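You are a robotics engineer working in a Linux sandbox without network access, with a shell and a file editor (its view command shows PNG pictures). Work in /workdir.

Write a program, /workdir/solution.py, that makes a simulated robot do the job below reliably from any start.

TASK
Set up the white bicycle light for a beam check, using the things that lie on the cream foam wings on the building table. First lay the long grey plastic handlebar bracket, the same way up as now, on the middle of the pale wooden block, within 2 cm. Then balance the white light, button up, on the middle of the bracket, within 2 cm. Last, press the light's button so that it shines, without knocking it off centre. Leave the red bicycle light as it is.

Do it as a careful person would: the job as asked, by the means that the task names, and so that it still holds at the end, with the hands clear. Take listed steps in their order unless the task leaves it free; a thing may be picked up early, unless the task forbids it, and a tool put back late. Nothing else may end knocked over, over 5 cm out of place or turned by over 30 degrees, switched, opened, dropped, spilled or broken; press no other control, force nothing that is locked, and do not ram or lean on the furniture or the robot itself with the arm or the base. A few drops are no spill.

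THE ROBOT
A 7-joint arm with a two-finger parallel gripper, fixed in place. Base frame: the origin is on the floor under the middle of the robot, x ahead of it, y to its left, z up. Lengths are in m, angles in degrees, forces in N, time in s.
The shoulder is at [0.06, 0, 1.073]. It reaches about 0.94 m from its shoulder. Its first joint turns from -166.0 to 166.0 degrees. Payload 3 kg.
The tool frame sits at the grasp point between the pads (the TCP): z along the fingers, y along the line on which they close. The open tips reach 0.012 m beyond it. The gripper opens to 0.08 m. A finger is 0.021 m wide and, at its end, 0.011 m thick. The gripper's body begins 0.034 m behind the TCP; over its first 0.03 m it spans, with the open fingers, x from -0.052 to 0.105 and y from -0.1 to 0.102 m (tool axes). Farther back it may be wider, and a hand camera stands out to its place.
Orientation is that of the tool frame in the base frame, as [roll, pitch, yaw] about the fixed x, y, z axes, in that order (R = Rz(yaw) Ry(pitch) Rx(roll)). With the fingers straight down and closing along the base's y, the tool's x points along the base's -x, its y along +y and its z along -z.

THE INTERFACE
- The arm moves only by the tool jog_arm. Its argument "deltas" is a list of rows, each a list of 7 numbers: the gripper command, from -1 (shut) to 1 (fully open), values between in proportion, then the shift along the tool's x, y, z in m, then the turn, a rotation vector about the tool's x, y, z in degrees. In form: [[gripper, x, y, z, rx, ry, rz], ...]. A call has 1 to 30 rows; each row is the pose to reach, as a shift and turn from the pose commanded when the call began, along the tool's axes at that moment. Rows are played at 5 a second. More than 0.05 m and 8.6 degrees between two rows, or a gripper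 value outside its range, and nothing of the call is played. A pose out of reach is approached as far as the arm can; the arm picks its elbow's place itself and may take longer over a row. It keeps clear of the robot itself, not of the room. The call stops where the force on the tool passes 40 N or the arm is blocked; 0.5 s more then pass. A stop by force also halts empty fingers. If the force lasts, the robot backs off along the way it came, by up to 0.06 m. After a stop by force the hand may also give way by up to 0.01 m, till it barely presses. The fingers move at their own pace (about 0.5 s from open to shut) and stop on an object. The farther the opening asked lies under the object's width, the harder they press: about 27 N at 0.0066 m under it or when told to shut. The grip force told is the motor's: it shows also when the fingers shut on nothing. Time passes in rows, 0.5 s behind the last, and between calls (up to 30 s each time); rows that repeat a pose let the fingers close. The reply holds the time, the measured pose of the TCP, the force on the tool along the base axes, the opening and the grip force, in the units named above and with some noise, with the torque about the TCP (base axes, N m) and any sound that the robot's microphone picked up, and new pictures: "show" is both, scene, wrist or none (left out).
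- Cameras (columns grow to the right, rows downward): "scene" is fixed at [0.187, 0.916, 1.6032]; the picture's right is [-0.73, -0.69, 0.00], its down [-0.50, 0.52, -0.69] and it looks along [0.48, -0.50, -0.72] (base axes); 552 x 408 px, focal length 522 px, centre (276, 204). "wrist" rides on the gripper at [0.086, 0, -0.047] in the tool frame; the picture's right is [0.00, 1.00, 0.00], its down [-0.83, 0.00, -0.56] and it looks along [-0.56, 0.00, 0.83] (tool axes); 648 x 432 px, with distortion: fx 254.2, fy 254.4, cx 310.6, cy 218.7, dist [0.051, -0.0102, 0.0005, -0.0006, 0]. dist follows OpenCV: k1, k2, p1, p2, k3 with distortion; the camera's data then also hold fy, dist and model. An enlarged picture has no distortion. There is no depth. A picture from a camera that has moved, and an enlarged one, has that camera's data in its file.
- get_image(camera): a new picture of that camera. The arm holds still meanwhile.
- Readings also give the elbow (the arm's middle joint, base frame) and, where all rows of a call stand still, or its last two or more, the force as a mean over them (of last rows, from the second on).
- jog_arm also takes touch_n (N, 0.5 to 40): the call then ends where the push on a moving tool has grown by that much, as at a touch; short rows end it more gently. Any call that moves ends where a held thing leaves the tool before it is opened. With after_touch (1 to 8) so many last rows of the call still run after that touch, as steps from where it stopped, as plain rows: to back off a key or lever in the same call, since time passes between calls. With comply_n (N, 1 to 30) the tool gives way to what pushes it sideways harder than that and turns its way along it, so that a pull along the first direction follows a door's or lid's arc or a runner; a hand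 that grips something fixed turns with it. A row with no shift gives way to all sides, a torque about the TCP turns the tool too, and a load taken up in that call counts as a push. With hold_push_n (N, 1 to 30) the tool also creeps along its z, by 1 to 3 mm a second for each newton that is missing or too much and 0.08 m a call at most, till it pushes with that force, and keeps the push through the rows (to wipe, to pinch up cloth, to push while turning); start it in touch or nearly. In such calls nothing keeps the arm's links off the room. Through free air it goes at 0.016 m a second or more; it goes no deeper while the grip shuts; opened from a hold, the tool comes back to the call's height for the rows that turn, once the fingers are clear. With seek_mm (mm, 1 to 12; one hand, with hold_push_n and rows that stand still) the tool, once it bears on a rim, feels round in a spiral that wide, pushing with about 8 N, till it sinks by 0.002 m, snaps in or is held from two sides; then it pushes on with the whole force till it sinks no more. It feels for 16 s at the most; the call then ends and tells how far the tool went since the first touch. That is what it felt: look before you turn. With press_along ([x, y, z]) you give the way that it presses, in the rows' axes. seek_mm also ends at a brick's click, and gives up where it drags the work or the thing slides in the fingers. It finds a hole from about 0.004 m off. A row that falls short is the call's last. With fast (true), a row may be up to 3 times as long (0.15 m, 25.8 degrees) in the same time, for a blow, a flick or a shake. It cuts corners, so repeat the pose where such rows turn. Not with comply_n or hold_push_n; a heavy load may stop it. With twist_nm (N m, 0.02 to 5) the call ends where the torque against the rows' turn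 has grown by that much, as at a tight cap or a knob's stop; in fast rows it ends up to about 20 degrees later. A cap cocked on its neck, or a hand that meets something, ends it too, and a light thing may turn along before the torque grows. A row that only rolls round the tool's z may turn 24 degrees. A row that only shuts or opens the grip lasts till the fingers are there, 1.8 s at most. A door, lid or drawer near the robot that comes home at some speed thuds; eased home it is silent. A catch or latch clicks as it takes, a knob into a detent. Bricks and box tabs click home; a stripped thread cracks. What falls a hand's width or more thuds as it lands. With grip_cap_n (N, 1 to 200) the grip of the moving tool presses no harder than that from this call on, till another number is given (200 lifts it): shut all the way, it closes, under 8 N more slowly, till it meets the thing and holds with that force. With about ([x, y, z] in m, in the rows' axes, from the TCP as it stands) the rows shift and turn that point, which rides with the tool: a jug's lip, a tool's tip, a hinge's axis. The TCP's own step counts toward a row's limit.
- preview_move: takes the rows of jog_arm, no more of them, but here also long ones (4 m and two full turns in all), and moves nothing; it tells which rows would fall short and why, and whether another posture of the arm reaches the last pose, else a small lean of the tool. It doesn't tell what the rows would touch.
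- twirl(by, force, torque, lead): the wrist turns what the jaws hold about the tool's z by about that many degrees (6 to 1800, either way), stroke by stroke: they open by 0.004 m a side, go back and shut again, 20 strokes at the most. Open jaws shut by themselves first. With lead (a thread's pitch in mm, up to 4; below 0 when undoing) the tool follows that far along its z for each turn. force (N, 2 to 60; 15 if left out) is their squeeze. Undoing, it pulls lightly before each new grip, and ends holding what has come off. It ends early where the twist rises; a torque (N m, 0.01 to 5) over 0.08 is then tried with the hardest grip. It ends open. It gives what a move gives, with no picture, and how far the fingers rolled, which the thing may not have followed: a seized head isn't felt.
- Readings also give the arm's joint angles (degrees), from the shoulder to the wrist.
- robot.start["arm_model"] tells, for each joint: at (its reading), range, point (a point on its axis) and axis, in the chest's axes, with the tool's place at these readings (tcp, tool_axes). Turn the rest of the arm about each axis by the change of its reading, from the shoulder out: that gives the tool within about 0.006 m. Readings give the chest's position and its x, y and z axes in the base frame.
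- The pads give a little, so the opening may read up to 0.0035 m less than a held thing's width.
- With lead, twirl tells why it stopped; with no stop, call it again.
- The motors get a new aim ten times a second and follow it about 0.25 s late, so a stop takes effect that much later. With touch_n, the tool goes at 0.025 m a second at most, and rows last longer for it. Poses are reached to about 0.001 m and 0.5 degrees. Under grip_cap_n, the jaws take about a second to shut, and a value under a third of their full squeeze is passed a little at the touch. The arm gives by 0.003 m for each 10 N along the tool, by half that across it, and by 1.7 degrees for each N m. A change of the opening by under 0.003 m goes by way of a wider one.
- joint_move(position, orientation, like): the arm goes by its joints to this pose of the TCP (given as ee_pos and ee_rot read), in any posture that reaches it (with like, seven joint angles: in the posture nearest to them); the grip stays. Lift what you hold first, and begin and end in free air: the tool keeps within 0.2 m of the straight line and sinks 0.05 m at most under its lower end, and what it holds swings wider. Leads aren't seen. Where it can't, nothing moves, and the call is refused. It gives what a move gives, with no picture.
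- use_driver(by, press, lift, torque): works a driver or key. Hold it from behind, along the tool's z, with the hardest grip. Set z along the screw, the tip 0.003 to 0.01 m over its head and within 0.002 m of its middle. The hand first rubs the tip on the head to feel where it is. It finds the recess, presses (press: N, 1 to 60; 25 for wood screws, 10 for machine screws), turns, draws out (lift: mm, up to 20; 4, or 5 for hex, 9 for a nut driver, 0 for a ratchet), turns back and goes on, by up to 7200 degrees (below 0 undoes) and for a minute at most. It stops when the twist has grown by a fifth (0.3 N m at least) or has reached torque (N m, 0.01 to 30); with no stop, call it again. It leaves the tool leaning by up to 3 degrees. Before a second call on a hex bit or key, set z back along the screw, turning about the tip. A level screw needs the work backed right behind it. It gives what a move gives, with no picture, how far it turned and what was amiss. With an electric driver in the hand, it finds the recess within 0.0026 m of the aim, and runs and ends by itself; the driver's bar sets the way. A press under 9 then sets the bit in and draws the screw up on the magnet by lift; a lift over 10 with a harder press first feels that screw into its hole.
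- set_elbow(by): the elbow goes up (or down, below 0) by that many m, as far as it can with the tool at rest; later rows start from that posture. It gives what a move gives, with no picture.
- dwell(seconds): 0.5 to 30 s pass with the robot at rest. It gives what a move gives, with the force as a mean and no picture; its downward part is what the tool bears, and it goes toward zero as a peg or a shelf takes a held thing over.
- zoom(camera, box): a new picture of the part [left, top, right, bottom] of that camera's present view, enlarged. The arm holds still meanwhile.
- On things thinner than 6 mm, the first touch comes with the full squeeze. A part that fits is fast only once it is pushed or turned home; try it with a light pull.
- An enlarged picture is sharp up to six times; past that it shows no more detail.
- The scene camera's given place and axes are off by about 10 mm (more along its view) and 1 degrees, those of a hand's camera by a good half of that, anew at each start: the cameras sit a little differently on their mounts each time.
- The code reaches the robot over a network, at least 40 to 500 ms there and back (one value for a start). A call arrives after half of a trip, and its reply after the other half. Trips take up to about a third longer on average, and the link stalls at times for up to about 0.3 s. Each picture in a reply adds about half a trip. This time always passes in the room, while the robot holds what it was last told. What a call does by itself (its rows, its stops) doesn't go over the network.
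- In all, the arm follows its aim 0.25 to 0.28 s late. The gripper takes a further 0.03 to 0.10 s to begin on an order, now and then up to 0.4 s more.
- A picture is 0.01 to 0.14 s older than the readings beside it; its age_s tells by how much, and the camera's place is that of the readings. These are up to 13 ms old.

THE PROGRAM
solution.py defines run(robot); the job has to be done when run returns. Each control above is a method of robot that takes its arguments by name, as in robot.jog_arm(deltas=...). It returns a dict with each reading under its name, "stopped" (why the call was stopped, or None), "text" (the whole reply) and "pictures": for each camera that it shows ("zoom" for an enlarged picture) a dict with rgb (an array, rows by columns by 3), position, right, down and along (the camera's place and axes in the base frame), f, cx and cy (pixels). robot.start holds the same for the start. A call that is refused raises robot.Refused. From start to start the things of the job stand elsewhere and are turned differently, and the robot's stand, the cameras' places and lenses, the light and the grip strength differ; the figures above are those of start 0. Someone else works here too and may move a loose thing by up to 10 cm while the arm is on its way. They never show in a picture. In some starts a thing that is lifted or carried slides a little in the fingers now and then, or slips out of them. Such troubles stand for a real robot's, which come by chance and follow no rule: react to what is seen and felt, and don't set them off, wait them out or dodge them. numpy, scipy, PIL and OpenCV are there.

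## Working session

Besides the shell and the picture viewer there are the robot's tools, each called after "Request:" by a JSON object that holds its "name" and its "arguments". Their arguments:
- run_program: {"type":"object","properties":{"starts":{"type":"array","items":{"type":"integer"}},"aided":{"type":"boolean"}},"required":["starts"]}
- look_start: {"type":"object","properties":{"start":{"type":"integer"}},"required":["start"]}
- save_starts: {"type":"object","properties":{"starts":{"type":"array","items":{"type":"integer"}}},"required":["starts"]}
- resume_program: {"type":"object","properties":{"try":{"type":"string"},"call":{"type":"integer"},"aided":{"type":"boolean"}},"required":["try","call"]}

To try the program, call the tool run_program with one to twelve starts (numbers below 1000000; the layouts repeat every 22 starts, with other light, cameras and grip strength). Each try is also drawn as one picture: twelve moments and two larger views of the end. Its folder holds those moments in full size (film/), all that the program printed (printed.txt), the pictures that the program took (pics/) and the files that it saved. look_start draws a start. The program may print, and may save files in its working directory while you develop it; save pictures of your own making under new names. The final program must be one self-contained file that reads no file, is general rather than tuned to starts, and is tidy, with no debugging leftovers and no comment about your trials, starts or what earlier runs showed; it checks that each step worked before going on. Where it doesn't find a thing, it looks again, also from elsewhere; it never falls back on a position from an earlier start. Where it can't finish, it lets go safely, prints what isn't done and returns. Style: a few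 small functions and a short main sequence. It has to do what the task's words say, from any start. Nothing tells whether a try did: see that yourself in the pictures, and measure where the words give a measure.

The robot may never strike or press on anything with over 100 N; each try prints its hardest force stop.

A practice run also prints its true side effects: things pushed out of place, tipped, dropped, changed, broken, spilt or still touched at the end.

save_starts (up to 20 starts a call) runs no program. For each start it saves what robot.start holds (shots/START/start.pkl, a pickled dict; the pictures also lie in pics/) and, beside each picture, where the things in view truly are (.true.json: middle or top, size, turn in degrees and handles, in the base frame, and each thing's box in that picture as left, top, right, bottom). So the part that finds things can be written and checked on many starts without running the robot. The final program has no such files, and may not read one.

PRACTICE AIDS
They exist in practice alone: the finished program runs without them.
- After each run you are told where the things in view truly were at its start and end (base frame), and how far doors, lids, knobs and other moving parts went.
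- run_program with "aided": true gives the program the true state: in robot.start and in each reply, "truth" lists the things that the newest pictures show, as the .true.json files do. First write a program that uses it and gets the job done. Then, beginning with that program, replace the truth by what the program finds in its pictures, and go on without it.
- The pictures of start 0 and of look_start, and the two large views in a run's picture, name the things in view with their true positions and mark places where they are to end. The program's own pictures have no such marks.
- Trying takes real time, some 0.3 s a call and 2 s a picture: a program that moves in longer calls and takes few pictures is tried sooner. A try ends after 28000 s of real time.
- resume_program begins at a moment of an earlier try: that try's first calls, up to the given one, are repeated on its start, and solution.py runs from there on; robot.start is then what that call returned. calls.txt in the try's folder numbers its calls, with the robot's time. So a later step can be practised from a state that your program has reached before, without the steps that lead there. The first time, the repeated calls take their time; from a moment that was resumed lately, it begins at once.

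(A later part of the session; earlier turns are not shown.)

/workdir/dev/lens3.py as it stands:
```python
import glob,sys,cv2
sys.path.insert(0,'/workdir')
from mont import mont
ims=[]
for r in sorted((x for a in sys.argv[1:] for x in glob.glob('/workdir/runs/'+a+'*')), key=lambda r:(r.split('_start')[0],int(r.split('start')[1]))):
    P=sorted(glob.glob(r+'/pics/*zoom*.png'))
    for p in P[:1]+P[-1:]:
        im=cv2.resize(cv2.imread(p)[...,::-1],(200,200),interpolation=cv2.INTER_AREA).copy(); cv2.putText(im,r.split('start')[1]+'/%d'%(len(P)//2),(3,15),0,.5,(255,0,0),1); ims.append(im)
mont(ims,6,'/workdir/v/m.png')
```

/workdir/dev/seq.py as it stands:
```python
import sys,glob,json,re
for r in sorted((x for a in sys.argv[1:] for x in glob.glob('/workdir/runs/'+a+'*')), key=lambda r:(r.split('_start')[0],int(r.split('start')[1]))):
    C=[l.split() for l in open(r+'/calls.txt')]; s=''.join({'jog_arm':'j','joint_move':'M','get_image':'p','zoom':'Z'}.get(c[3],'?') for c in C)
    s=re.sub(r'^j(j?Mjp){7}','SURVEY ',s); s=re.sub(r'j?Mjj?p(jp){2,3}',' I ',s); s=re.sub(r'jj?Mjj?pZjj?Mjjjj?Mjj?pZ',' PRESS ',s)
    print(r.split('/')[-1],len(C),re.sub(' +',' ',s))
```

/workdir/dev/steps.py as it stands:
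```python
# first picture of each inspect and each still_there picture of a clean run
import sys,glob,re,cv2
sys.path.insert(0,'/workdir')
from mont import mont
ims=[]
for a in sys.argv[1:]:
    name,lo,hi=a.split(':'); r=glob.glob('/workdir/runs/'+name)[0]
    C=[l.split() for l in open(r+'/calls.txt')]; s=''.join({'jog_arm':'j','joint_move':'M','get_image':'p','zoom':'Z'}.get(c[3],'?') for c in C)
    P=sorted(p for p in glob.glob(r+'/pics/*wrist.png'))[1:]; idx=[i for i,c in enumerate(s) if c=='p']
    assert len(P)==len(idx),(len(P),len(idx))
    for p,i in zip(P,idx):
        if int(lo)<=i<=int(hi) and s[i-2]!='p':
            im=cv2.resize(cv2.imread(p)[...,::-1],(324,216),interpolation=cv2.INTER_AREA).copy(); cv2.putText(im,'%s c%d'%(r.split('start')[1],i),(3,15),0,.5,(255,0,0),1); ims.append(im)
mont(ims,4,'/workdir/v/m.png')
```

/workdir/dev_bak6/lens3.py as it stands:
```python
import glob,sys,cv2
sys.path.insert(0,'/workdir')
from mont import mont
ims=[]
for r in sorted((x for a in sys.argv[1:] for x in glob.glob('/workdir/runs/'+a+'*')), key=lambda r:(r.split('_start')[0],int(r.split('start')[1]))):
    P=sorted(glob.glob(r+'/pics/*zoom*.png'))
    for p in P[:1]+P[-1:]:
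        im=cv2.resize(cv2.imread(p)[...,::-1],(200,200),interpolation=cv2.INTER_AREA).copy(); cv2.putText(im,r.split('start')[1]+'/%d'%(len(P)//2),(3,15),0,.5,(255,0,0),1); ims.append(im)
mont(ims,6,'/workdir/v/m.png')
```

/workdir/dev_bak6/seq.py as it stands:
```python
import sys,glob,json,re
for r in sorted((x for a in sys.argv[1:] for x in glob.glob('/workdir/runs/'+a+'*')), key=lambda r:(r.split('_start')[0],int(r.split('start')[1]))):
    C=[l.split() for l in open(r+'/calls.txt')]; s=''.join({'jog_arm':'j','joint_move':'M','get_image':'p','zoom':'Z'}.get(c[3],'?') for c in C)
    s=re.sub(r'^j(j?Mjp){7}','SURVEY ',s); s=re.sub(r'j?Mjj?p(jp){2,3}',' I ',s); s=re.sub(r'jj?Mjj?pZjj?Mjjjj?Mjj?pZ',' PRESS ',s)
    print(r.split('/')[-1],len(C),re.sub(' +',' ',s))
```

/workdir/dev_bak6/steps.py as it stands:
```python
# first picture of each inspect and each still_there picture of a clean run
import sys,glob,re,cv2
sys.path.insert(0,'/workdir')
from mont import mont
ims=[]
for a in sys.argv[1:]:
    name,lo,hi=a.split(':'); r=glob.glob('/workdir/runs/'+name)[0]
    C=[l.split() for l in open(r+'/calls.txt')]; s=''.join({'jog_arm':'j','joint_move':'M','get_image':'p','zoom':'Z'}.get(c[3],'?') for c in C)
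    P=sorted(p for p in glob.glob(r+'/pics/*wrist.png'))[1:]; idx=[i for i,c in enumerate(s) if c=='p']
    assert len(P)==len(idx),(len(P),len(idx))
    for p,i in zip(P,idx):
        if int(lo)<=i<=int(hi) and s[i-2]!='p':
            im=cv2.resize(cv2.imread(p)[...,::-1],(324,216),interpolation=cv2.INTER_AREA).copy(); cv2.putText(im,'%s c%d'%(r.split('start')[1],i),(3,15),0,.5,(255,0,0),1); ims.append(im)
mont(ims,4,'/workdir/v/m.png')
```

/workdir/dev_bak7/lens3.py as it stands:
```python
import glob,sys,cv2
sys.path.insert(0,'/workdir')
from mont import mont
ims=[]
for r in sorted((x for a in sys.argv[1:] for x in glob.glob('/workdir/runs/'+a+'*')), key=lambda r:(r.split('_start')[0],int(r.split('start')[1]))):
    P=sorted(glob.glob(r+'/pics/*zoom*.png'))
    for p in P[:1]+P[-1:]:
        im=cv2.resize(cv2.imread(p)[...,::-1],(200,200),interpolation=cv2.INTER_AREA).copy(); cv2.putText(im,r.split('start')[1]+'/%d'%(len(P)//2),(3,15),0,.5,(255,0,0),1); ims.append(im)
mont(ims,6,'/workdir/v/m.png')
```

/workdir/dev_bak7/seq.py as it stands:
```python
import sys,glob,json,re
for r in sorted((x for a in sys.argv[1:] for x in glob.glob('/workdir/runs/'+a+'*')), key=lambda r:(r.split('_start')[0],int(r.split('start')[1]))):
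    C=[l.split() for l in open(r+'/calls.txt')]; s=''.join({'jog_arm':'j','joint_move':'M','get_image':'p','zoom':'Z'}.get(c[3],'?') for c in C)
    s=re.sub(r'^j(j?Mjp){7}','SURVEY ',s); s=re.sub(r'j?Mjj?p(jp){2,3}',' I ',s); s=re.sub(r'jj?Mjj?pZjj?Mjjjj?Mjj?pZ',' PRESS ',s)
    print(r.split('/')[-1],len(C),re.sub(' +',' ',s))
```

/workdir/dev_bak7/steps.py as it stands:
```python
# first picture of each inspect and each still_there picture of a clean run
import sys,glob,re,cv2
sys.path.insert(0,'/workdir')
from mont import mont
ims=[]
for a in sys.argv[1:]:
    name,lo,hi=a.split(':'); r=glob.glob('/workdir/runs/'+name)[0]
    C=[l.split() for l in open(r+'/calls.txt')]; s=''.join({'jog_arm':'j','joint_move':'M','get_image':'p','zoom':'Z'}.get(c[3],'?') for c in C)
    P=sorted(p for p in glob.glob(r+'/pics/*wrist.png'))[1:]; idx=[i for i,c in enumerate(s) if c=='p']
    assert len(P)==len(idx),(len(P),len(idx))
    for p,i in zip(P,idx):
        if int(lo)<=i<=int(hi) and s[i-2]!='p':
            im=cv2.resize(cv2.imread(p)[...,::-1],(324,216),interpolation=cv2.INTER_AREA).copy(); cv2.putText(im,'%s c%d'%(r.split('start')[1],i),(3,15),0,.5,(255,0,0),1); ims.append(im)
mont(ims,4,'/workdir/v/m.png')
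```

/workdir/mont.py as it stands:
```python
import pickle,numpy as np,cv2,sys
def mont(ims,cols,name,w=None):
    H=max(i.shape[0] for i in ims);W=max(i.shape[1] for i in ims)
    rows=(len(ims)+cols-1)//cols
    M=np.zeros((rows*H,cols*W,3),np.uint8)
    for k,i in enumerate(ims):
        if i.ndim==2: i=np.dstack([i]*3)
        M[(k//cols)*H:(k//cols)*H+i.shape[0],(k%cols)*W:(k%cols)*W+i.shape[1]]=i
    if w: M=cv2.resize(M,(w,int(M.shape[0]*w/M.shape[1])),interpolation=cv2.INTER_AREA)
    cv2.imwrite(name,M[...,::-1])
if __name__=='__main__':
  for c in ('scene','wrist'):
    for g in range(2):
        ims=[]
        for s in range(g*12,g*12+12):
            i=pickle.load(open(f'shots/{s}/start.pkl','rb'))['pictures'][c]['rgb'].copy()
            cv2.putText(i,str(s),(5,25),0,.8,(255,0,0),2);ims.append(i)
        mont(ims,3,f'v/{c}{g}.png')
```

Request:
{"name": "run_program", "arguments": {"starts": [129,116,113,127,110,118,120,108,109,111,112]}}

```text
start 129: the program ran to its end; ended at 227 s after 123 calls; force stops 0; side effects: none; picture: runs/058_start129/film.png
truly, at the start (base frame, m): handlebar bracket middle [0.766, -0.566, 0.897], turned 180.0 degrees; spruce block middle [0.427, -0.789, 0.899], turned -103.0 degrees; white bicycle light middle [0.467, -0.454, 0.896], turned -139.0 degrees; white light button middle [0.466, -0.456, 0.906], slid to -0.0 (shut 0.0, open 0.001); blue battery pack middle [0.329, -0.293, 0.915], turned 174.0 degrees; balance lead middle [0.324, -0.202, 0.911], turned to -0.1 degrees (shut -80.0, open 80.0); black battery lead middle [0.331, -0.217, 0.898], turned to -0.3 degrees (shut -70.0, open 70.0); foam wing middle [0.432, -0.289, 0.884], turned 180.0 degrees; red battery lead middle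 [0.345, -0.214, 0.9], turned to -0.5 degrees (shut -70.0, open 70.0); rubber strap middle [0.424, -0.487, 0.893], turned to 0.2 degrees (shut -85.0, open 85.0)
truly, at the end (base frame, m): handlebar bracket middle [0.43, -0.789, 0.919], turned 111.0 degrees; spruce block middle [0.427, -0.789, 0.899], turned -103.0 degrees; white bicycle light middle [0.432, -0.789, 0.937], turned 110.0 degrees; white light button middle [0.432, -0.786, 0.947], slid to -0.0 (shut 0.0, open 0.001); rubber strap middle [0.418, -0.736, 0.935], turned to -4.2 degrees (shut -85.0, open 85.0); red light button middle [0.65, -0.675, 0.91], slid to -0.0 (shut 0.0, open 0.001); rubber strap middle [0.631, -0.727, 0.896], turned to 0.2 degrees (shut -85.0, open 85.0); red bicycle light middle [0.65, -0.672, 0.9], turned -90.0 degrees; foam wing middle [0.432, -0.289, 0.884], turned 180.0 degrees; white battery pack middle [0.489, -0.344, 0.904], turned -178.0 degrees; blue battery pack middle [0.329, -0.293, 0.915], turned 174.0 degrees; fibreboard building board middle [0.555, -0.373, 0.874], turned 180.0 degrees; blue battery pack middle [0.607, -0.304, 0.914], turned 176.0 degrees
truly, parts that move: white light button slides from 0 (shut) to 1 (open) mm: -0 at the start, -0 to -0 on the way, -0 at the end; balance lead turns from -80 (shut) to 80 (open) degrees: -0.1 at the start, -1.4 to -0 on the way, -1.4 at the end; black battery lead turns from -70 (shut) to 70 (open) degrees: -0.3 at the start, -0.5 to -0.1 on the way, -0.5 at the end; red battery lead turns from -70 (shut) to 70 (open) degrees: -0.5 at the start, -0.5 to -0.2 on the way, -0.5 at the end; rubber strap turns from -85 (shut) to 85 (open) degrees: 0.2 at the start, 0.2 to 0.2 on the way, 0.2 at the end; red battery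 lead turns from -70 (shut) to 70 (open) degrees: -0.6 at the start, -0.6 to -0.6 on the way, -0.6 at the end; balance lead turns from -80 (shut) to 80 (open) degrees: -0.9 at the start, -0.9 to -0.9 on the way, -0.9 at the end; black battery lead turns from -70 (shut) to 70 (open) degrees: -0.4 at the start, -0.5 to -0.4 on the way, -0.5 at the end

start 116: the program ran to its end; ended at 217 s after 122 calls; force stops 0; side effects: none; picture: runs/058_start116/film.png
truly, at the start (base frame, m): handlebar bracket middle [0.574, 0.675, 0.901], turned -90.0 degrees; spruce block middle [0.693, 0.437, 0.898], turned -158.0 degrees; white bicycle light middle [0.473, 0.515, 0.893], turned -14.0 degrees; white light button middle [0.476, 0.514, 0.903], slid to -0.0 (shut 0.0, open 0.001); blue battery pack middle [0.293, 0.329, 0.915], turned -96.0 degrees; balance lead middle [0.202, 0.324, 0.911], turned to -0.1 degrees (shut -80.0, open 80.0); red battery lead middle [0.214, 0.345, 0.9], turned to -0.5 degrees (shut -70.0, open 70.0); foam wing middle [0.289, 0.432, 0.884], turned -90.0 degrees; red battery lead middle [0.149, 0.364, 0.925], turned to -0.0 degrees (shut -80.0, open 80.0); black battery lead middle [0.179, 0.366, 0.902], turned to 0.0 degrees (shut -80.0, open 80.0); black battery lead middle [0.133, 0.357, 0.913], turned to -0.0 degrees (shut -80.0, open 80.0); red battery lead middle [0.169, 0.388, 0.894], turned to 0.0 degrees (shut -80.0, open 80.0); red battery lead middle [0.105, 0.339, 0.922], turned to -0.3 degrees (shut -70.0, open 70.0); balance lead middle [0.119, 0.331, 0.905], turned to -0.1 degrees (shut -80.0, open 80.0); white battery pack middle [0.344, 0.489, 0.904], turned -88.0 degrees; black battery lead middle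 [0.263, 0.479, 0.892], turned to -0.4 degrees (shut -70.0, open 70.0)
truly, at the end (base frame, m): handlebar bracket middle [0.689, 0.437, 0.918], turned 30.0 degrees; spruce block middle [0.693, 0.437, 0.898], turned -158.0 degrees; white bicycle light middle [0.688, 0.439, 0.936], turned -151.0 degrees; white light button middle [0.685, 0.438, 0.946], slid to -0.0 (shut 0.0, open 0.001); rubber strap middle [0.638, 0.415, 0.931], turned to 7.6 degrees (shut -85.0, open 85.0); foam wing middle [0.289, 0.432, 0.884], turned -90.0 degrees; white battery pack middle [0.344, 0.49, 0.904], turned -88.0 degrees; red light button middle [0.675, 0.65, 0.91], slid to -0.0 (shut 0.0, open 0.001); red bicycle light middle [0.672, 0.65, 0.9], turned 0.0 degrees; rubber strap middle [0.727, 0.631, 0.896], turned to 0.2 degrees (shut -85.0, open 85.0); blue battery pack middle [0.293, 0.329, 0.915], turned -96.0 degrees; fibreboard building board middle [0.373, 0.555, 0.874], turned -90.0 degrees; blue battery pack middle [0.303, 0.607, 0.914], turned -94.0 degrees; foam wing middle [0.285, 0.688, 0.883], turned -90.0 degrees; balance lead middle [0.227, 0.485, 0.9], turned to -1.6 degrees (shut -80.0, open 80.0); red battery lead middle [0.214, 0.345, 0.9], turned to -0.6 degrees (shut -70.0, open 70.0)
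truly, parts that move: white light button slides from 0 (shut) to 1 (open) mm: -0 at the start, -0 to -0 on the way, -0 at the end; balance lead turns from -80 (shut) to 80 (open) degrees: -0.1 at the start, -0.5 to -0.1 on the way, -0.5 at the end; red battery lead turns from -70 (shut) to 70 (open) degrees: -0.5 at the start, -0.5 to -0.5 on the way, -0.5 at the end; red battery lead turns from -80 (shut) to 80 (open) degrees: -0 at the start, -0 to -0 on the way, -0 at the end; black battery lead turns from -80 (shut) to 80 (open) degrees: 0 at the start, 0 to 0 on the way, 0 at the end; black battery lead turns from -80 (shut) to 80 (open) degrees: -0 at the start, -0 to -0 on the way, -0 at the end; red battery lead turns from -80 (shut) to 80 (open) degrees: 0 at the start, 0 to 0 on the way, 0 at the end; red battery lead turns from -70 (shut) to 70 (open) degrees: -0.3 at the start, -0.3 to -0.3 on the way, -0.3 at the end

start 113: the program ran to its end; ended at 248 s after 148 calls; force stops 0; side effects: none; picture: runs/058_start113/film.png
truly, at the start (base frame, m): handlebar bracket middle [0.963, 0.132, 0.896], turned -135.0 degrees; spruce block middle [0.743, -0.162, 0.9], turned -45.0 degrees; white bicycle light middle [0.775, -0.066, 0.894], turned 86.0 degrees; white light button middle [0.776, -0.063, 0.904], slid to -0.0 (shut 0.0, open 0.001); blue battery pack middle [0.44, 0.026, 0.915], turned -141.0 degrees
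truly, at the end (base frame, m): handlebar bracket middle [0.745, -0.159, 0.919], turned -18.0 degrees; spruce block middle [0.742, -0.163, 0.9], turned -44.0 degrees; white bicycle light middle [0.75, -0.158, 0.937], turned 158.0 degrees; white light button middle [0.748, -0.157, 0.947], slid to -0.0 (shut 0.0, open 0.001); rubber strap middle [0.701, -0.134, 0.932], turned to 5.1 degrees (shut -85.0, open 85.0); foam wing middle [0.51, 0.101, 0.884], turned -135.0 degrees; white battery pack middle [0.589, 0.103, 0.904], turned -133.0 degrees; blue battery pack middle [0.44, 0.026, 0.915], turned -141.0 degrees; red light button middle [0.937, -0.017, 0.91], slid to -0.0 (shut 0.0, open 0.001); red bicycle light middle [0.935, -0.015, 0.9], turned -45.0 degrees; black battery lead middle [0.525, 0.153, 0.892], turned to -0.5 degrees (shut -70.0, open 70.0); fibreboard building board middle [0.656, 0.129, 0.874], turned -135.0 degrees; blue battery pack middle [0.644, 0.215, 0.914], turned -139.0 degrees; rubber strap middle [0.96, -0.068, 0.896], turned to 0.2 degrees (shut -85.0, open 85.0); balance lead middle [0.503, 0.183, 0.899], turned to -1.9 degrees (shut -80.0, open 80.0); red battery lead middle [0.395, 0.093, 0.9], turned to -0.6 degrees (shut -70.0, open 70.0)
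truly, parts that move: white light button slides from 0 (shut) to 1 (open) mm: -0 at the start, -0 to -0 on the way, -0 at the end; balance lead turns from -80 (shut) to 80 (open) degrees: -0 at the start, -0 to -0 on the way, -0 at the end; red battery lead turns from -70 (shut) to 70 (open) degrees: -0.1 at the start, -0.1 to -0.1 on the way, -0.1 at the end; red battery lead turns from -80 (shut) to 80 (open) degrees: -0 at the start, -0 to -0 on the way, -0 at the end; black battery lead turns from -80 (shut) to 80 (open) degrees: -0 at the start, -0 to -0 on the way, -0 at the end; balance lead turns from -80 (shut) to 80 (open) degrees: -0.2 at the start, -0.2 to -0.2 on the way, -0.2 at the end; black battery lead turns from -70 (shut) to 70 (open) degrees: -0.1 at the start, -0.1 to -0.1 on the way, -0.1 at the end; red battery lead turns from -70 (shut) to 70 (open) degrees: -0.2 at the start, -0.2 to -0.2 on the way, -0.2 at the end

start 127: the program ran to its end; ended at 257 s after 126 calls; force stops 0; side effects: none; picture: runs/058_start127/film.png
truly, at the start (base frame, m): handlebar bracket middle [0.434, 0.739, 0.9], turned -90.0 degrees; spruce block middle [0.782, 0.514, 0.897], turned -179.0 degrees; white bicycle light middle [0.467, 0.377, 0.903], turned 47.0 degrees; white light button middle [0.469, 0.38, 0.912], slid to -0.0 (shut 0.0, open 0.001); red battery lead middle [0.149, 0.414, 0.925], turned to -0.0 degrees (shut -80.0, open 80.0); balance lead middle [0.15, 0.532, 0.914], turned to -0.0 degrees (shut -80.0, open 80.0); black battery lead middle [0.133, 0.407, 0.913], turned to -0.0 degrees (shut -80.0, open 80.0); black battery lead middle [0.172, 0.489, 0.903], turned to 0.0 degrees (shut -80.0, open 80.0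); red battery lead middle [0.105, 0.389, 0.922], turned to -0.3 degrees (shut -70.0, open 70.0); black battery lead middle [0.139, 0.521, 0.906], turned to -0.2 degrees (shut -70.0, open 70.0); red battery lead middle [0.164, 0.485, 0.897], turned to 0.0 degrees (shut -80.0, open 80.0); black battery lead middle [0.179, 0.416, 0.902], turned to 0.0 degrees (shut -80.0, open 80.0); red battery lead middle [0.169, 0.438, 0.894], turned to 0.0 degrees (shut -80.0, open 80.0); black battery lead middle [0.109, 0.38, 0.915], turned to -0.2 degrees (shut -70.0, open 70.0); red battery lead middle [0.141, 0.525, 0.899], turned to -0.2 degrees (shut -70.0, open 70.0); balance lead middle [0.202, 0.374, 0.911], turned to -0.1 degrees (shut -80.0, open 80.0)
truly, at the end (base frame, m): handlebar bracket middle [0.784, 0.515, 0.917], turned -148.0 degrees; spruce block middle [0.782, 0.514, 0.897], turned -179.0 degrees; white bicycle light middle [0.788, 0.518, 0.935], turned -147.0 degrees; white light button middle [0.786, 0.516, 0.945], slid to -0.0 (shut 0.0, open 0.001); rubber strap middle [0.741, 0.491, 0.934], turned to -4.8 degrees (shut -85.0, open 85.0); red light button middle [0.675, 0.7, 0.91], slid to -0.0 (shut 0.0, open 0.001); rubber strap middle [0.727, 0.681, 0.896], turned to 0.2 degrees (shut -85.0, open 85.0); red bicycle light middle [0.672, 0.7, 0.9], turned 0.0 degrees; foam wing middle [0.289, 0.482, 0.884], turned -90.0 degrees; white battery pack middle [0.344, 0.54, 0.904], turned -88.0 degrees; blue battery pack middle [0.293, 0.379, 0.915], turned -96.0 degrees; fibreboard building board middle [0.373, 0.605, 0.874], turned -90.0 degrees; black battery lead middle [0.263, 0.529, 0.892], turned to -0.5 degrees (shut -70.0, open 70.0); red battery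 lead middle [0.259, 0.534, 0.893], turned to -1.0 degrees (shut -70.0, open 70.0); blue battery pack middle [0.303, 0.657, 0.914], turned -94.0 degrees
truly, parts that move: white light button slides from 0 (shut) to 1 (open) mm: -0 at the start, -0 to -0 on the way, -0 at the end; red battery lead turns from -80 (shut) to 80 (open) degrees: -0 at the start, -0 to -0 on the way, -0 at the end; balance lead turns from -80 (shut) to 80 (open) degrees: -0 at the start, -0 to -0 on the way, -0 at the end; black battery lead turns from -80 (shut) to 80 (open) degrees: -0 at the start, -0 to -0 on the way, -0 at the end; black battery lead turns from -80 (shut) to 80 (open) degrees: 0 at the start, 0 to 0 on the way, 0 at the end; red battery lead turns from -70 (shut) to 70 (open) degrees: -0.3 at the start, -0.3 to -0.3 on the way, -0.3 at the end; black battery lead turns from -70 (shut) to 70 (open) degrees: -0.2 at the start, -0.2 to -0.2 on the way, -0.2 at the end; red battery lead turns from -80 (shut) to 80 (open) degrees: 0 at the start, 0 to 0 on the way, 0 at the end

start 110: the program ran to its end; ended at 254 s after 150 calls; force stops 0; side effects: none; picture: runs/058_start110/film.png
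truly, at the start (base frame, m): handlebar bracket middle [0.54, 0.775, 0.896], turned -90.0 degrees; spruce block middle [0.689, 0.386, 0.901], turned 4.0 degrees; white bicycle light middle [0.496, 0.501, 0.894], turned -121.0 degrees; white light button middle [0.495, 0.499, 0.904], slid to -0.0 (shut 0.0, open 0.001); blue battery pack middle [0.293, 0.329, 0.915], turned -96.0 degrees; balance lead middle [0.202, 0.324, 0.911], turned to -0.1 degrees (shut -80.0, open 80.0); black battery lead middle [0.217, 0.331, 0.898], turned to -0.3 degrees (shut -70.0, open 70.0); red battery lead middle [0.214, 0.345, 0.9], turned to -0.5 degrees (shut -70.0, open 70.0); foam wing middle [0.289, 0.432, 0.884], turned -90.0 degrees; red battery lead middle [0.149, 0.364, 0.925], turned to -0.0 degrees (shut -80.0, open 80.0); black battery lead middle [0.179, 0.366, 0.902], turned to 0.0 degrees (shut -80.0, open 80.0); black battery lead middle [0.133, 0.357, 0.913], turned to -0.0 degrees (shut -80.0, open 80.0); red battery lead middle [0.169, 0.388, 0.894], turned to 0.0 degrees (shut -80.0, open 80.0); rubber strap middle [0.465, 0.456, 0.891], turned to 0.2 degrees (shut -85.0, open 85.0); white battery pack middle [0.344, 0.49, 0.904], turned -88.0 degrees; black battery lead middle [0.263, 0.479, 0.892], turned to -0.4 degrees (shut -70.0, open 70.0)
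truly, at the end (base frame, m): handlebar bracket middle [0.69, 0.388, 0.921], turned -154.0 degrees; spruce block middle [0.689, 0.386, 0.901], turned 4.0 degrees; white bicycle light middle [0.689, 0.389, 0.939], turned -152.0 degrees; white light button middle [0.686, 0.388, 0.949], slid to -0.0 (shut 0.0, open 0.001); rubber strap middle [0.639, 0.367, 0.937], turned to -2.3 degrees (shut -85.0, open 85.0); foam wing middle [0.289, 0.432, 0.884], turned -90.0 degrees; white battery pack middle [0.344, 0.49, 0.904], turned -88.0 degrees; red light button middle [0.675, 0.651, 0.91], slid to -0.0 (shut 0.0, open 0.001); blue battery pack middle [0.293, 0.329, 0.915], turned -96.0 degrees; red bicycle light middle [0.672, 0.65, 0.9], turned 0.0 degrees; rubber strap middle [0.727, 0.631, 0.896], turned to 0.2 degrees (shut -85.0, open 85.0); fibreboard building board middle [0.372, 0.555, 0.874], turned -90.0 degrees; black battery lead middle [0.263, 0.479, 0.892], turned to -0.5 degrees (shut -70.0, open 70.0); blue battery pack middle [0.303, 0.607, 0.914], turned -94.0 degrees; black battery lead middle [0.217, 0.331, 0.898], turned to -0.6 degrees (shut -70.0, open 70.0); red battery lead middle [0.214, 0.345, 0.9], turned to -0.6 degrees (shut -70.0, open 70.0)
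truly, parts that move: white light button slides from 0 (shut) to 1 (open) mm: -0 at the start, -0 to -0 on the way, -0 at the end; balance lead turns from -80 (shut) to 80 (open) degrees: -0.1 at the start, -1.1 to -0 on the way, -0.4 at the end; black battery lead turns from -70 (shut) to 70 (open) degrees: -0.3 at the start, -0.6 to -0.3 on the way, -0.6 at the end; red battery lead turns from -70 (shut) to 70 (open) degrees: -0.5 at the start, -0.5 to -0.5 on the way, -0.5 at the end; red battery lead turns from -80 (shut) to 80 (open) degrees: -0 at the start, -0 to -0 on the way, -0 at the end; black battery lead turns from -80 (shut) to 80 (open) degrees: 0 at the start, 0 to 0 on the way, 0 at the end; black battery lead turns from -80 (shut) to 80 (open) degrees: -0 at the start, -0 to -0 on the way, -0 at the end; red battery lead turns from -80 (shut) to 80 (open) degrees: 0 at the start, 0 to 0 on the way, 0 at the end

start 118: the program ran to its end; ended at 263 s after 143 calls; force stops 0; side effects: none; picture: runs/058_start118/film.png
truly, at the start (base frame, m): handlebar bracket middle [0.97, 0.132, 0.898], turned -135.0 degrees; spruce block middle [0.808, -0.181, 0.9], turned -42.0 degrees; white bicycle light middle [0.71, -0.086, 0.9], turned 21.0 degrees; white light button middle [0.713, -0.085, 0.909], slid to -0.0 (shut 0.0, open 0.001); silver battery pack marked 7 middle [0.459, 0.303, 0.903], turned -133.0 degrees; balance lead middle [0.517, 0.235, 0.914], turned to -0.0 degrees (shut -80.0, open 80.0); black battery lead middle [0.502, 0.234, 0.906], turned to -0.2 degrees (shut -70.0, open 70.0); red battery lead middle [0.384, 0.166, 0.922], turned to -0.3 degrees (shut -70.0, open 70.0); red battery lead middle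 [0.434, 0.152, 0.925], turned to -0.0 degrees (shut -80.0, open 80.0); silver battery pack marked 5 middle [0.324, 0.222, 0.91], turned -137.0 degrees; black battery lead middle [0.417, 0.158, 0.913], turned to -0.0 degrees (shut -80.0, open 80.0); black battery lead middle [0.381, 0.157, 0.915], turned to -0.2 degrees (shut -70.0, open 70.0); black battery lead middle [0.503, 0.189, 0.903], turned to 0.0 degrees (shut -80.0, open 80.0); red battery lead middle [0.494, 0.192, 0.897], turned to 0.0 degrees (shut -80.0, open 80.0); balance lead middle [0.389, 0.151, 0.905], turned to -0.1 degrees (shut -80.0, open 80.0); silver battery pack marked 2 middle [0.545, 0.386, 0.91], turned -130.0 degrees
truly, at the end (base frame, m): handlebar bracket middle [0.809, -0.179, 0.92], turned 162.0 degrees; spruce block middle [0.808, -0.181, 0.9], turned -42.0 degrees; white bicycle light middle [0.814, -0.178, 0.939], turned 159.0 degrees; white light button middle [0.811, -0.177, 0.948], slid to -0.0 (shut 0.0, open 0.001); rubber strap middle [0.765, -0.155, 0.937], turned to -5.4 degrees (shut -85.0, open 85.0); foam wing middle [0.58, 0.101, 0.884], turned -135.0 degrees; white battery pack middle [0.66, 0.103, 0.904], turned -133.0 degrees; blue battery pack middle [0.511, 0.026, 0.915], turned -141.0 degrees; red light button middle [1.008, -0.017, 0.91], slid to -0.0 (shut 0.0, open 0.001); red bicycle light middle [1.005, -0.015, 0.9], turned -45.0 degrees; fibreboard building board middle [0.727, 0.129, 0.874], turned -135.0 degrees; rubber strap middle [1.031, -0.068, 0.896], turned to 0.2 degrees (shut -85.0, open 85.0); red battery lead middle [0.466, 0.093, 0.9], turned to -0.6 degrees (shut -70.0, open 70.0); blue battery pack middle [0.714, 0.215, 0.914], turned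 -139.0 degrees; balance lead middle [0.574, 0.183, 0.9], turned to -1.6 degrees (shut -80.0, open 80.0); balance lead middle [0.442, 0.087, 0.91], turned to -0.5 degrees (shut -80.0, open 80.0)
truly, parts that move: white light button slides from 0 (shut) to 1 (open) mm: -0 at the start, -0 to -0 on the way, -0 at the end; balance lead turns from -80 (shut) to 80 (open) degrees: -0 at the start, -0 to -0 on the way, -0 at the end; black battery lead turns from -70 (shut) to 70 (open) degrees: -0.2 at the start, -0.2 to -0.2 on the way, -0.2 at the end; red battery lead turns from -70 (shut) to 70 (open) degrees: -0.3 at the start, -0.3 to -0.3 on the way, -0.3 at the end; red battery lead turns from -80 (shut) to 80 (open) degrees: -0 at the start, -0 to -0 on the way, -0 at the end; black battery lead turns from -80 (shut) to 80 (open) degrees: -0 at the start, -0 to -0 on the way, -0 at the end; black battery lead turns from -70 (shut) to 70 (open) degrees: -0.2 at the start, -0.2 to -0.2 on the way, -0.2 at the end; black battery lead turns from -80 (shut) to 80 (open) degrees: 0 at the start, 0 to 0 on the way, 0 at the end

start 120: the program ran to its end; ended at 255 s after 125 calls; force stops 0; side effects: none; picture: runs/058_start120/film.png
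truly, at the start (base frame, m): handlebar bracket middle [0.611, 0.694, 0.903], turned -90.0 degrees; spruce block middle [0.556, 0.476, 0.899], turned -167.0 degrees; white bicycle light middle [0.391, 0.383, 0.902], turned 144.0 degrees; white light button middle [0.389, 0.385, 0.912], slid to -0.0 (shut 0.0, open 0.001)
truly, at the end (base frame, m): handlebar bracket middle [0.558, 0.48, 0.918], turned -142.0 degrees; spruce block middle [0.556, 0.476, 0.899], turned -167.0 degrees; white bicycle light middle [0.56, 0.483, 0.937], turned -141.0 degrees; white light button middle [0.558, 0.481, 0.947], slid to -0.0 (shut 0.0, open 0.001); rubber strap middle [0.515, 0.451, 0.935], turned to -4.1 degrees (shut -85.0, open 85.0); foam wing middle [0.289, 0.482, 0.884], turned -90.0 degrees; white battery pack middle [0.344, 0.54, 0.904], turned -88.0 degrees; blue battery pack middle [0.293, 0.379, 0.915], turned -96.0 degrees; black battery lead middle [0.263, 0.529, 0.892], turned to -0.5 degrees (shut -70.0, open 70.0); red battery lead middle [0.259, 0.534, 0.893], turned to -1.0 degrees (shut -70.0, open 70.0); fibreboard building board middle [0.373, 0.605, 0.874], turned -90.0 degrees; balance lead middle [0.227, 0.535, 0.9], turned to -1.6 degrees (shut -80.0, open 80.0); blue battery pack middle [0.303, 0.657, 0.914], turned -94.0 degrees; red battery lead middle [0.214, 0.395, 0.9], turned to -0.6 degrees (shut -70.0, open 70.0); black battery lead middle [0.217, 0.381, 0.898], turned to -0.7 degrees (shut -70.0, open 70.0); balance lead middle [0.202, 0.374, 0.911], turned to -0.5 degrees (shut -80.0, open 80.0)
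truly, parts that move: white light button slides from 0 (shut) to 1 (open) mm: -0 at the start, -0 to -0 on the way, -0 at the end; balance lead turns from -80 (shut) to 80 (open) degrees: -0.9 at the start, -1.6 to -0.9 on the way, -1.6 at the end; black battery lead turns from -70 (shut) to 70 (open) degrees: -0.4 at the start, -0.5 to -0.4 on the way, -0.5 at the end; black battery lead turns from -80 (shut) to 80 (open) degrees: 0 at the start, 0 to 0 on the way, 0 at the end; red battery lead turns from -80 (shut) to 80 (open) degrees: -0 at the start, -0 to -0 on the way, -0 at the end; balance lead turns from -80 (shut) to 80 (open) degrees: -0 at the start, -0 to -0 on the way, -0 at the end; black battery lead turns from -80 (shut) to 80 (open) degrees: 0 at the start, 0 to 0 on the way, 0 at the end; red battery lead turns from -70 (shut) to 70 (open) degrees: -0.5 at the start, -0.6 to -0.5 on the way, -0.6 at the end

start 108: the program ran to its end; ended at 221 s after 128 calls; force stops 0; side effects: none; picture: runs/058_start108/film.png
truly, at the start (base frame, m): handlebar bracket middle [0.434, 0.659, 0.902], turned -90.0 degrees; spruce block middle [0.675, 0.404, 0.9], turned -5.0 degrees; white bicycle light middle [0.552, 0.494, 0.895], turned -125.0 degrees; white light button middle [0.55, 0.492, 0.905], slid to -0.0 (shut 0.0, open 0.001); blue battery pack middle [0.293, 0.329, 0.915], turned -96.0 degrees; rubber strap middle [0.518, 0.451, 0.891], turned to 0.2 degrees (shut -85.0, open 85.0); foam wing middle [0.289, 0.432, 0.884], turned -90.0 degrees; white battery pack middle [0.344, 0.49, 0.904], turned -88.0 degrees
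truly, at the end (base frame, m): handlebar bracket middle [0.675, 0.405, 0.92], turned 29.0 degrees; spruce block middle [0.675, 0.404, 0.9], turned -5.0 degrees; white bicycle light middle [0.674, 0.405, 0.938], turned -149.0 degrees; white light button middle [0.672, 0.404, 0.948], slid to -0.0 (shut 0.0, open 0.001); rubber strap middle [0.625, 0.38, 0.933], turned to 7.5 degrees (shut -85.0, open 85.0); foam wing middle [0.289, 0.432, 0.884], turned -90.0 degrees; white battery pack middle [0.344, 0.49, 0.904], turned -88.0 degrees; blue battery pack middle [0.293, 0.329, 0.915], turned -96.0 degrees; red light button middle [0.675, 0.651, 0.91], slid to -0.0 (shut 0.0, open 0.001); red bicycle light middle [0.672, 0.65, 0.9], turned 0.0 degrees; rubber strap middle [0.727, 0.631, 0.896], turned to 0.2 degrees (shut -85.0, open 85.0); fibreboard building board middle [0.373, 0.555, 0.874], turned -90.0 degrees; blue battery pack middle [0.303, 0.607, 0.914], turned -94.0 degrees; foam wing middle [0.285, 0.688, 0.883], turned -90.0 degrees
truly, parts that move: white light button slides from 0 (shut) to 1 (open) mm: -0 at the start, -0 to -0 on the way, -0 at the end; rubber strap turns from -85 (shut) to 85 (open) degrees: 0.2 at the start, 0.2 to 0.2 on the way, 0.2 at the end; red light button slides from 0 (shut) to 1 (open) mm: -0 at the start, -0 to -0 on the way, -0 at the end; black battery lead turns from -70 (shut) to 70 (open) degrees: -0.4 at the start, -0.4 to -0.4 on the way, -0.4 at the end; red battery lead turns from -70 (shut) to 70 (open) degrees: -0.6 at the start, -0.6 to -0.6 on the way, -0.6 at the end; balance lead turns from -80 (shut) to 80 (open) degrees: -0.9 at the start, -1.2 to -0 on the way, -1.2 at the end; black battery lead turns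 from -80 (shut) to 80 (open) degrees: 0 at the start, 0 to 0 on the way, 0 at the end; red battery lead turns from -70 (shut) to 70 (open) degrees: -0.5 at the start, -0.5 to -0.5 on the way, -0.5 at the end

start 109: the program ran to its end; ended at 385 s after 182 calls; force stops 0; side effects: none; picture: runs/058_start109/film.png
truly, at the start (base frame, m): handlebar bracket middle [0.511, 0.749, 0.9], turned -90.0 degrees; spruce block middle [0.759, 0.523, 0.897], turned -6.0 degrees; white bicycle light middle [0.454, 0.463, 0.898], turned 75.0 degrees; white light button middle [0.454, 0.467, 0.908], slid to -0.0 (shut 0.0, open 0.001); blue battery pack middle [0.343, 0.379, 0.915], turned -96.0 degrees; balance lead middle [0.252, 0.374, 0.911], turned to -0.1 degrees (shut -80.0, open 80.0); black battery lead middle [0.267, 0.381, 0.898], turned to -0.3 degrees (shut -70.0, open 70.0); red battery lead middle [0.264, 0.395, 0.9], turned to -0.5 degrees (shut -70.0, open 70.0); red battery lead middle [0.199, 0.414, 0.925], turned to -0.0 degrees (shut -80.0, open 80.0); black battery lead middle [0.229, 0.416, 0.902], turned to 0.0 degrees (shut -80.0, open 80.0); black battery lead middle [0.159, 0.38, 0.915], turned to -0.2 degrees (shut -70.0, open 70.0); red battery lead middle [0.155, 0.389, 0.922], turned to -0.3 degrees (shut -70.0, open 70.0); foam wing middle [0.339, 0.482, 0.884], turned -90.0 degrees; balance lead middle [0.168, 0.381, 0.905], turned to -0.1 degrees (shut -80.0, open 80.0); black battery lead middle [0.183, 0.407, 0.913], turned to -0.0 degrees (shut -80.0, open 80.0); red battery lead middle [0.219, 0.438, 0.894], turned to 0.0 degrees (shut -80.0, open 80.0)
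truly, at the end (base frame, m): handlebar bracket middle [0.757, 0.522, 0.917], turned -149.0 degrees; spruce block middle [0.759, 0.523, 0.897], turned -6.0 degrees; white bicycle light middle [0.759, 0.522, 0.935], turned -150.0 degrees; white light button middle [0.757, 0.521, 0.945], slid to -0.0 (shut 0.0, open 0.001); rubber strap middle [0.71, 0.498, 0.933], turned to -2.3 degrees (shut -85.0, open 85.0); foam wing middle [0.339, 0.482, 0.884], turned -90.0 degrees; white battery pack middle [0.394, 0.54, 0.904], turned -88.0 degrees; red light button middle [0.725, 0.701, 0.91], slid to -0.0 (shut 0.0, open 0.001); red bicycle light middle [0.722, 0.7, 0.9], turned 0.0 degrees; blue battery pack middle [0.343, 0.379, 0.915], turned -96.0 degrees; rubber strap middle [0.777, 0.681, 0.896], turned to 0.2 degrees (shut -85.0, open 85.0); fibreboard building board middle [0.423, 0.605, 0.874], turned -90.0 degrees; blue battery pack middle [0.353, 0.657, 0.914], turned -94.0 degrees; balance lead middle [0.277, 0.535, 0.9], turned to -1.6 degrees (shut -80.0, open 80.0); red battery lead middle [0.264, 0.395, 0.9], turned to -0.6 degrees (shut -70.0, open 70.0); black battery lead middle [0.267, 0.381, 0.898], turned to -0.8 degrees (shut -70.0, open 70.0)
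truly, parts that move: white light button slides from 0 (shut) to 1 (open) mm: -0 at the start, -0 to -0 on the way, -0 at the end; balance lead turns from -80 (shut) to 80 (open) degrees: -0.1 at the start, -0.1 to -0.1 on the way, -0.1 at the end; black battery lead turns from -70 (shut) to 70 (open) degrees: -0.3 at the start, -0.4 to -0.3 on the way, -0.4 at the end; red battery lead turns from -70 (shut) to 70 (open) degrees: -0.5 at the start, -0.6 to -0.5 on the way, -0.6 at the end; red battery lead turns from -80 (shut) to 80 (open) degrees: -0 at the start, -0 to -0 on the way, -0 at the end; black battery lead turns from -80 (shut) to 80 (open) degrees: 0 at the start, 0 to 0 on the way, 0 at the end; black battery lead turns from -70 (shut) to 70 (open) degrees: -0.2 at the start, -0.2 to -0.2 on the way, -0.2 at the end; red battery lead turns from -70 (shut) to 70 (open) degrees: -0.3 at the start, -0.3 to -0.3 on the way, -0.3 at the end

start 111: the program ran to its end; ended at 249 s after 148 calls; force stops 0; side effects: none; picture: runs/058_start111/film.png
truly, at the start (base frame, m): handlebar bracket middle [0.499, 0.735, 0.898], turned -90.0 degrees; spruce block middle [0.703, 0.38, 0.901], turned -177.0 degrees; white bicycle light middle [0.539, 0.315, 0.903], turned -156.0 degrees; white light button middle [0.536, 0.314, 0.913], slid to -0.0 (shut 0.0, open 0.001); balance lead middle [0.227, 0.485, 0.9], turned to -1.0 degrees (shut -80.0, open 80.0); white battery pack middle [0.344, 0.489, 0.904], turned -88.0 degrees; red battery lead middle [0.259, 0.484, 0.893], turned to -0.6 degrees (shut -70.0, open 70.0); black battery lead middle [0.263, 0.479, 0.892], turned to -0.4 degrees (shut -70.0, open 70.0); blue battery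 pack middle [0.303, 0.607, 0.914], turned -94.0 degrees; black battery lead middle [0.208, 0.475, 0.89], turned to 0.0 degrees (shut -80.0, open 80.0); balance lead middle [0.15, 0.482, 0.914], turned to -0.1 degrees (shut -80.0, open 80.0); red battery lead middle [0.198, 0.493, 0.89], turned to 0.0 degrees (shut -80.0, open 80.0); black battery lead middle [0.172, 0.439, 0.903], turned to 0.0 degrees (shut -80.0, open 80.0); red battery lead middle [0.164, 0.435, 0.897], turned to 0.0 degrees (shut -80.0, open 80.0); black battery lead middle [0.225, 0.608, 0.899], turned to -0.2 degrees (shut -70.0, open 70.0); blue battery pack middle [0.293, 0.329, 0.915], turned -96.0 degrees
truly, at the end (base frame, m): handlebar bracket middle [0.704, 0.379, 0.921], turned -154.0 degrees; spruce block middle [0.703, 0.38, 0.901], turned -177.0 degrees; white bicycle light middle [0.705, 0.381, 0.94], turned -153.0 degrees; white light button middle [0.702, 0.38, 0.95], slid to -0.0 (shut 0.0, open 0.001); rubber strap middle [0.655, 0.359, 0.937], turned to -1.5 degrees (shut -85.0, open 85.0); foam wing middle [0.289, 0.432, 0.884], turned -90.0 degrees; white battery pack middle [0.344, 0.49, 0.904], turned -88.0 degrees; red light button middle [0.675, 0.65, 0.91], slid to -0.0 (shut 0.0, open 0.001); red bicycle light middle [0.672, 0.65, 0.9], turned 0.0 degrees; rubber strap middle [0.727, 0.631, 0.896], turned to 0.2 degrees (shut -85.0, open 85.0); blue battery pack middle [0.293, 0.329, 0.915], turned -96.0 degrees; fibreboard building board middle [0.373, 0.555, 0.874], turned -90.0 degrees; blue battery pack middle [0.303, 0.607, 0.914], turned -94.0 degrees; red battery lead middle [0.214, 0.345, 0.9], turned to -0.6 degrees (shut -70.0, open 70.0); balance lead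 middle [0.227, 0.485, 0.9], turned to -1.4 degrees (shut -80.0, open 80.0); balance lead middle [0.202, 0.324, 0.911], turned to -0.4 degrees (shut -80.0, open 80.0)
truly, parts that move: white light button slides from 0 (shut) to 1 (open) mm: -0 at the start, -0 to -0 on the way, -0 at the end; balance lead turns from -80 (shut) to 80 (open) degrees: -1 at the start, -1.4 to -1 on the way, -1.4 at the end; red battery lead turns from -70 (shut) to 70 (open) degrees: -0.6 at the start, -0.8 to -0.6 on the way, -0.8 at the end; black battery lead turns from -70 (shut) to 70 (open) degrees: -0.4 at the start, -0.4 to -0.4 on the way, -0.4 at the end; black battery lead turns from -80 (shut) to 80 (open) degrees: 0 at the start, 0 to 0 on the way, 0 at the end; balance lead turns from -80 (shut) to 80 (open) degrees: -0.1 at the start, -0.1 to -0.1 on the way, -0.1 at the end; red battery lead turns from -80 (shut) to 80 (open) degrees: 0 at the start, 0 to 0 on the way, 0 at the end; black battery lead turns from -80 (shut) to 80 (open) degrees: 0 at the start, 0 to 0 on the way, 0 at the end

start 112: the program ran to its end; ended at 219 s after 123 calls; force stops 0; side effects: none; picture: runs/058_start112/film.png
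truly, at the start (base frame, m): handlebar bracket middle [0.454, 0.7, 0.902], turned -90.0 degrees; spruce block middle [0.779, 0.436, 0.901], turned -176.0 degrees; white bicycle light middle [0.45, 0.473, 0.898], turned -146.0 degrees; white light button middle [0.448, 0.472, 0.908], slid to -0.0 (shut 0.0, open 0.001); red battery lead middle [0.105, 0.389, 0.922], turned to -0.3 degrees (shut -70.0, open 70.0); silver battery pack marked 7 middle [0.06, 0.538, 0.903], turned -88.0 degrees; silver battery pack marked 5 middle [0.022, 0.386, 0.91], turned -92.0 degrees; red battery lead middle [0.149, 0.414, 0.925], turned to -0.0 degrees (shut -80.0, open 80.0); black battery lead middle [0.109, 0.38, 0.915], turned to -0.2 degrees (shut -70.0, open 70.0); black battery lead middle [0.133, 0.407, 0.913], turned to -0.0 degrees (shut -80.0, open 80.0); balance lead middle [0.15, 0.532, 0.914], turned to -0.0 degrees (shut -80.0, open 80.0); black battery lead middle [0.139, 0.521, 0.906], turned to -0.2 degrees (shut -70.0, open 70.0); red battery lead middle [0.141, 0.525, 0.899], turned to -0.2 degrees (shut -70.0, open 70.0); balance lead middle [0.118, 0.381, 0.905], turned to -0.1 degrees (shut -80.0, open 80.0); black battery lead middle [0.172, 0.489, 0.903], turned to 0.0 degrees (shut -80.0, open 80.0); red battery lead middle [0.164, 0.485, 0.897], turned to 0.0 degrees (shut -80.0, open 80.0)
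truly, at the end (base frame, m): handlebar bracket middle [0.781, 0.437, 0.921], turned -153.0 degrees; spruce block middle [0.779, 0.436, 0.901], turned -176.0 degrees; white bicycle light middle [0.782, 0.44, 0.939], turned -157.0 degrees; white light button middle [0.78, 0.439, 0.949], slid to -0.0 (shut 0.0, open 0.001); rubber strap middle [0.731, 0.422, 0.937], turned to -3.8 degrees (shut -85.0, open 85.0); rubber strap middle [0.727, 0.681, 0.896], turned to 0.2 degrees (shut -85.0, open 85.0); red light button middle [0.675, 0.701, 0.91], slid to -0.0 (shut 0.0, open 0.001); red bicycle light middle [0.672, 0.7, 0.9], turned 0.0 degrees; foam wing middle [0.289, 0.482, 0.884], turned -90.0 degrees; white battery pack middle [0.344, 0.54, 0.904], turned -88.0 degrees; blue battery pack middle [0.293, 0.379, 0.915], turned -96.0 degrees
truly, parts that move: white light button slides from 0 (shut) to 1 (open) mm: -0 at the start, -0 to -0 on the way, -0 at the end; red battery lead turns from -70 (shut) to 70 (open) degrees: -0.3 at the start, -0.3 to -0.3 on the way, -0.3 at the end; red battery lead turns from -80 (shut) to 80 (open) degrees: -0 at the start, -0 to -0 on the way, -0 at the end; black battery lead turns from -70 (shut) to 70 (open) degrees: -0.2 at the start, -0.2 to -0.2 on the way, -0.2 at the end; black battery lead turns from -80 (shut) to 80 (open) degrees: -0 at the start, -0 to -0 on the way, -0 at the end; balance lead turns from -80 (shut) to 80 (open) degrees: -0 at the start, -0 to -0 on the way, -0 at the end; black battery lead turns from -70 (shut) to 70 (open) degrees: -0.2 at the start, -0.2 to -0.2 on the way, -0.2 at the end; red battery lead turns from -70 (shut) to 70 (open) degrees: -0.2 at the start, -0.2 to -0.2 on the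 way, -0.2 at the end
```

```bash
cd /workdir && cat runs/058*/printed.txt; python3 dev/seq.py 058; python3 dev/lens3.py 058
```

```text
058_start108 128 SURVEY I I I jMjpjjjjpjjjjjj I jMjpjjjjjpjjjjj I PRESS I j
058_start109 182 SURVEY I I I I I jjMjpMjpMjpMjpMjpMjpMjp I I jMjpjjjjpjjjjj I jMjpjjjjjpjjjjj I PRESS I j
058_start110 150 SURVEY I I I jMjjjj I I jMjpjjjjpjjjjj I jMjpjjjjjpjjjjj I PRESS I j
058_start111 148 SURVEY I I I jMjp I I jMjpjjjjpjjjjjj I jMjpjjjjjpjjjjj I PRESS I j
058_start112 123 SURVEY I I I jMjpjjjjpjjjjjj I jMjpjjjjjpjjjjj I PRESS I j
058_start113 148 SURVEY I I I jMjjjj I I jMjpjjjjpjjjjjj I jMjpjjjjjpjjjjj I PRESS I j
058_start116 122 SURVEY I I I jMjpjjjjpjjjjjj I jMjpjjjjjjpjjjjj I PRESS I j
058_start118 143 SURVEY I I I jMjjjj I I jMjpjjjjpjjjjjj I jMjpjjjjjpjjjjj I PRESS I j
058_start120 125 SURVEY I I I jMjpjjjjpjjjjjj I jMjpjjjjjpjjjjj I PRESS I j
058_start127 126 SURVEY I I I jMjpjjjjpjjjjjj I jMjpjjjjjjpjjjjj I PRESS I j
058_start129 123 SURVEY I I I jMjpjjjjpjjjjj I jMjpjjjjjjpjjjjj I PRESS I j
```

View /workdir/v/m.png

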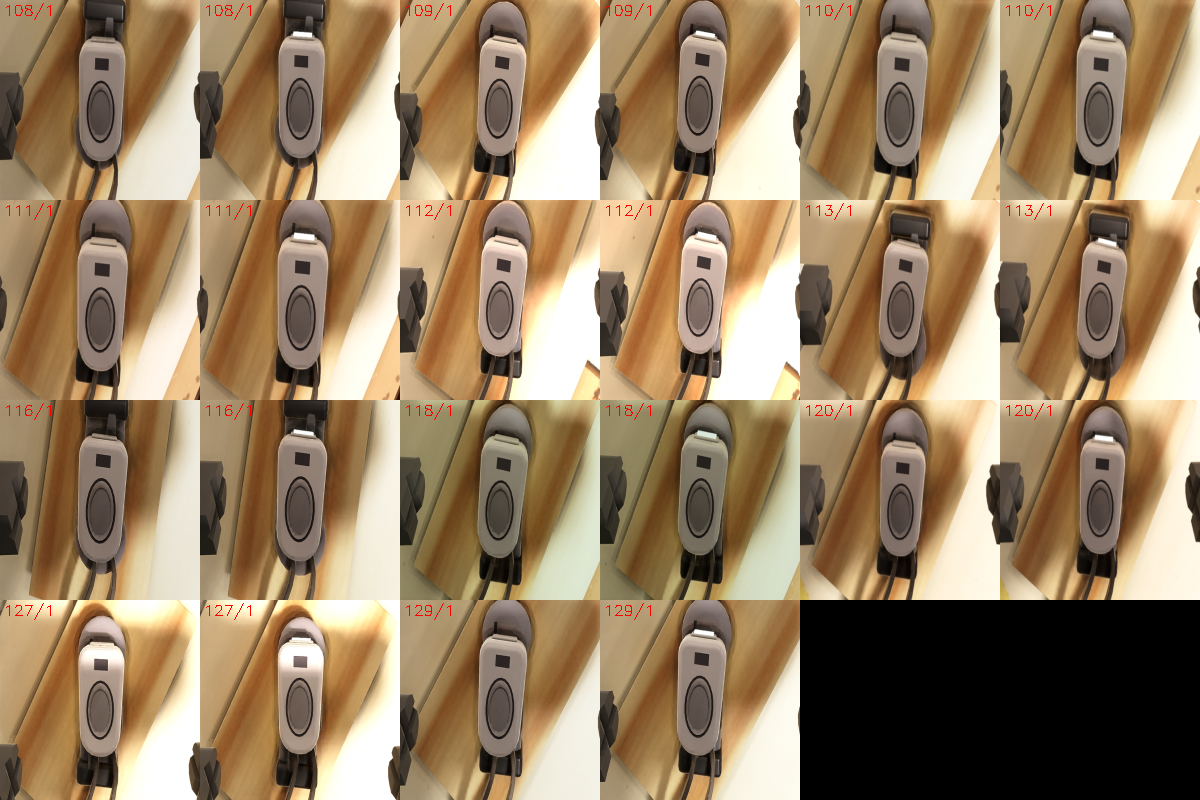

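```bash
cd /workdir && python3 dev/steps.py 058_start109:20:130 && python3 - <<'E'
import glob,cv2,numpy as np
m=cv2.imread('v/m.png'); ims=[]
for p in sorted(glob.glob('runs/058_start127/pics/*zoom*.png')):
    im=cv2.imread(p); H,W=im.shape[:2]; ims.append(cv2.resize(im[int(H*.05):int(H*.35),int(W*.3):int(W*.75)],(324,216),interpolation=cv2.INTER_CUBIC))
row=np.zeros((216,m.shape[1],3),np.uint8); row[:,:648]=np.hstack(ims); cv2.imwrite('v/m.png',np.vstack([m,row]))
E
```

```text
(no output)
```

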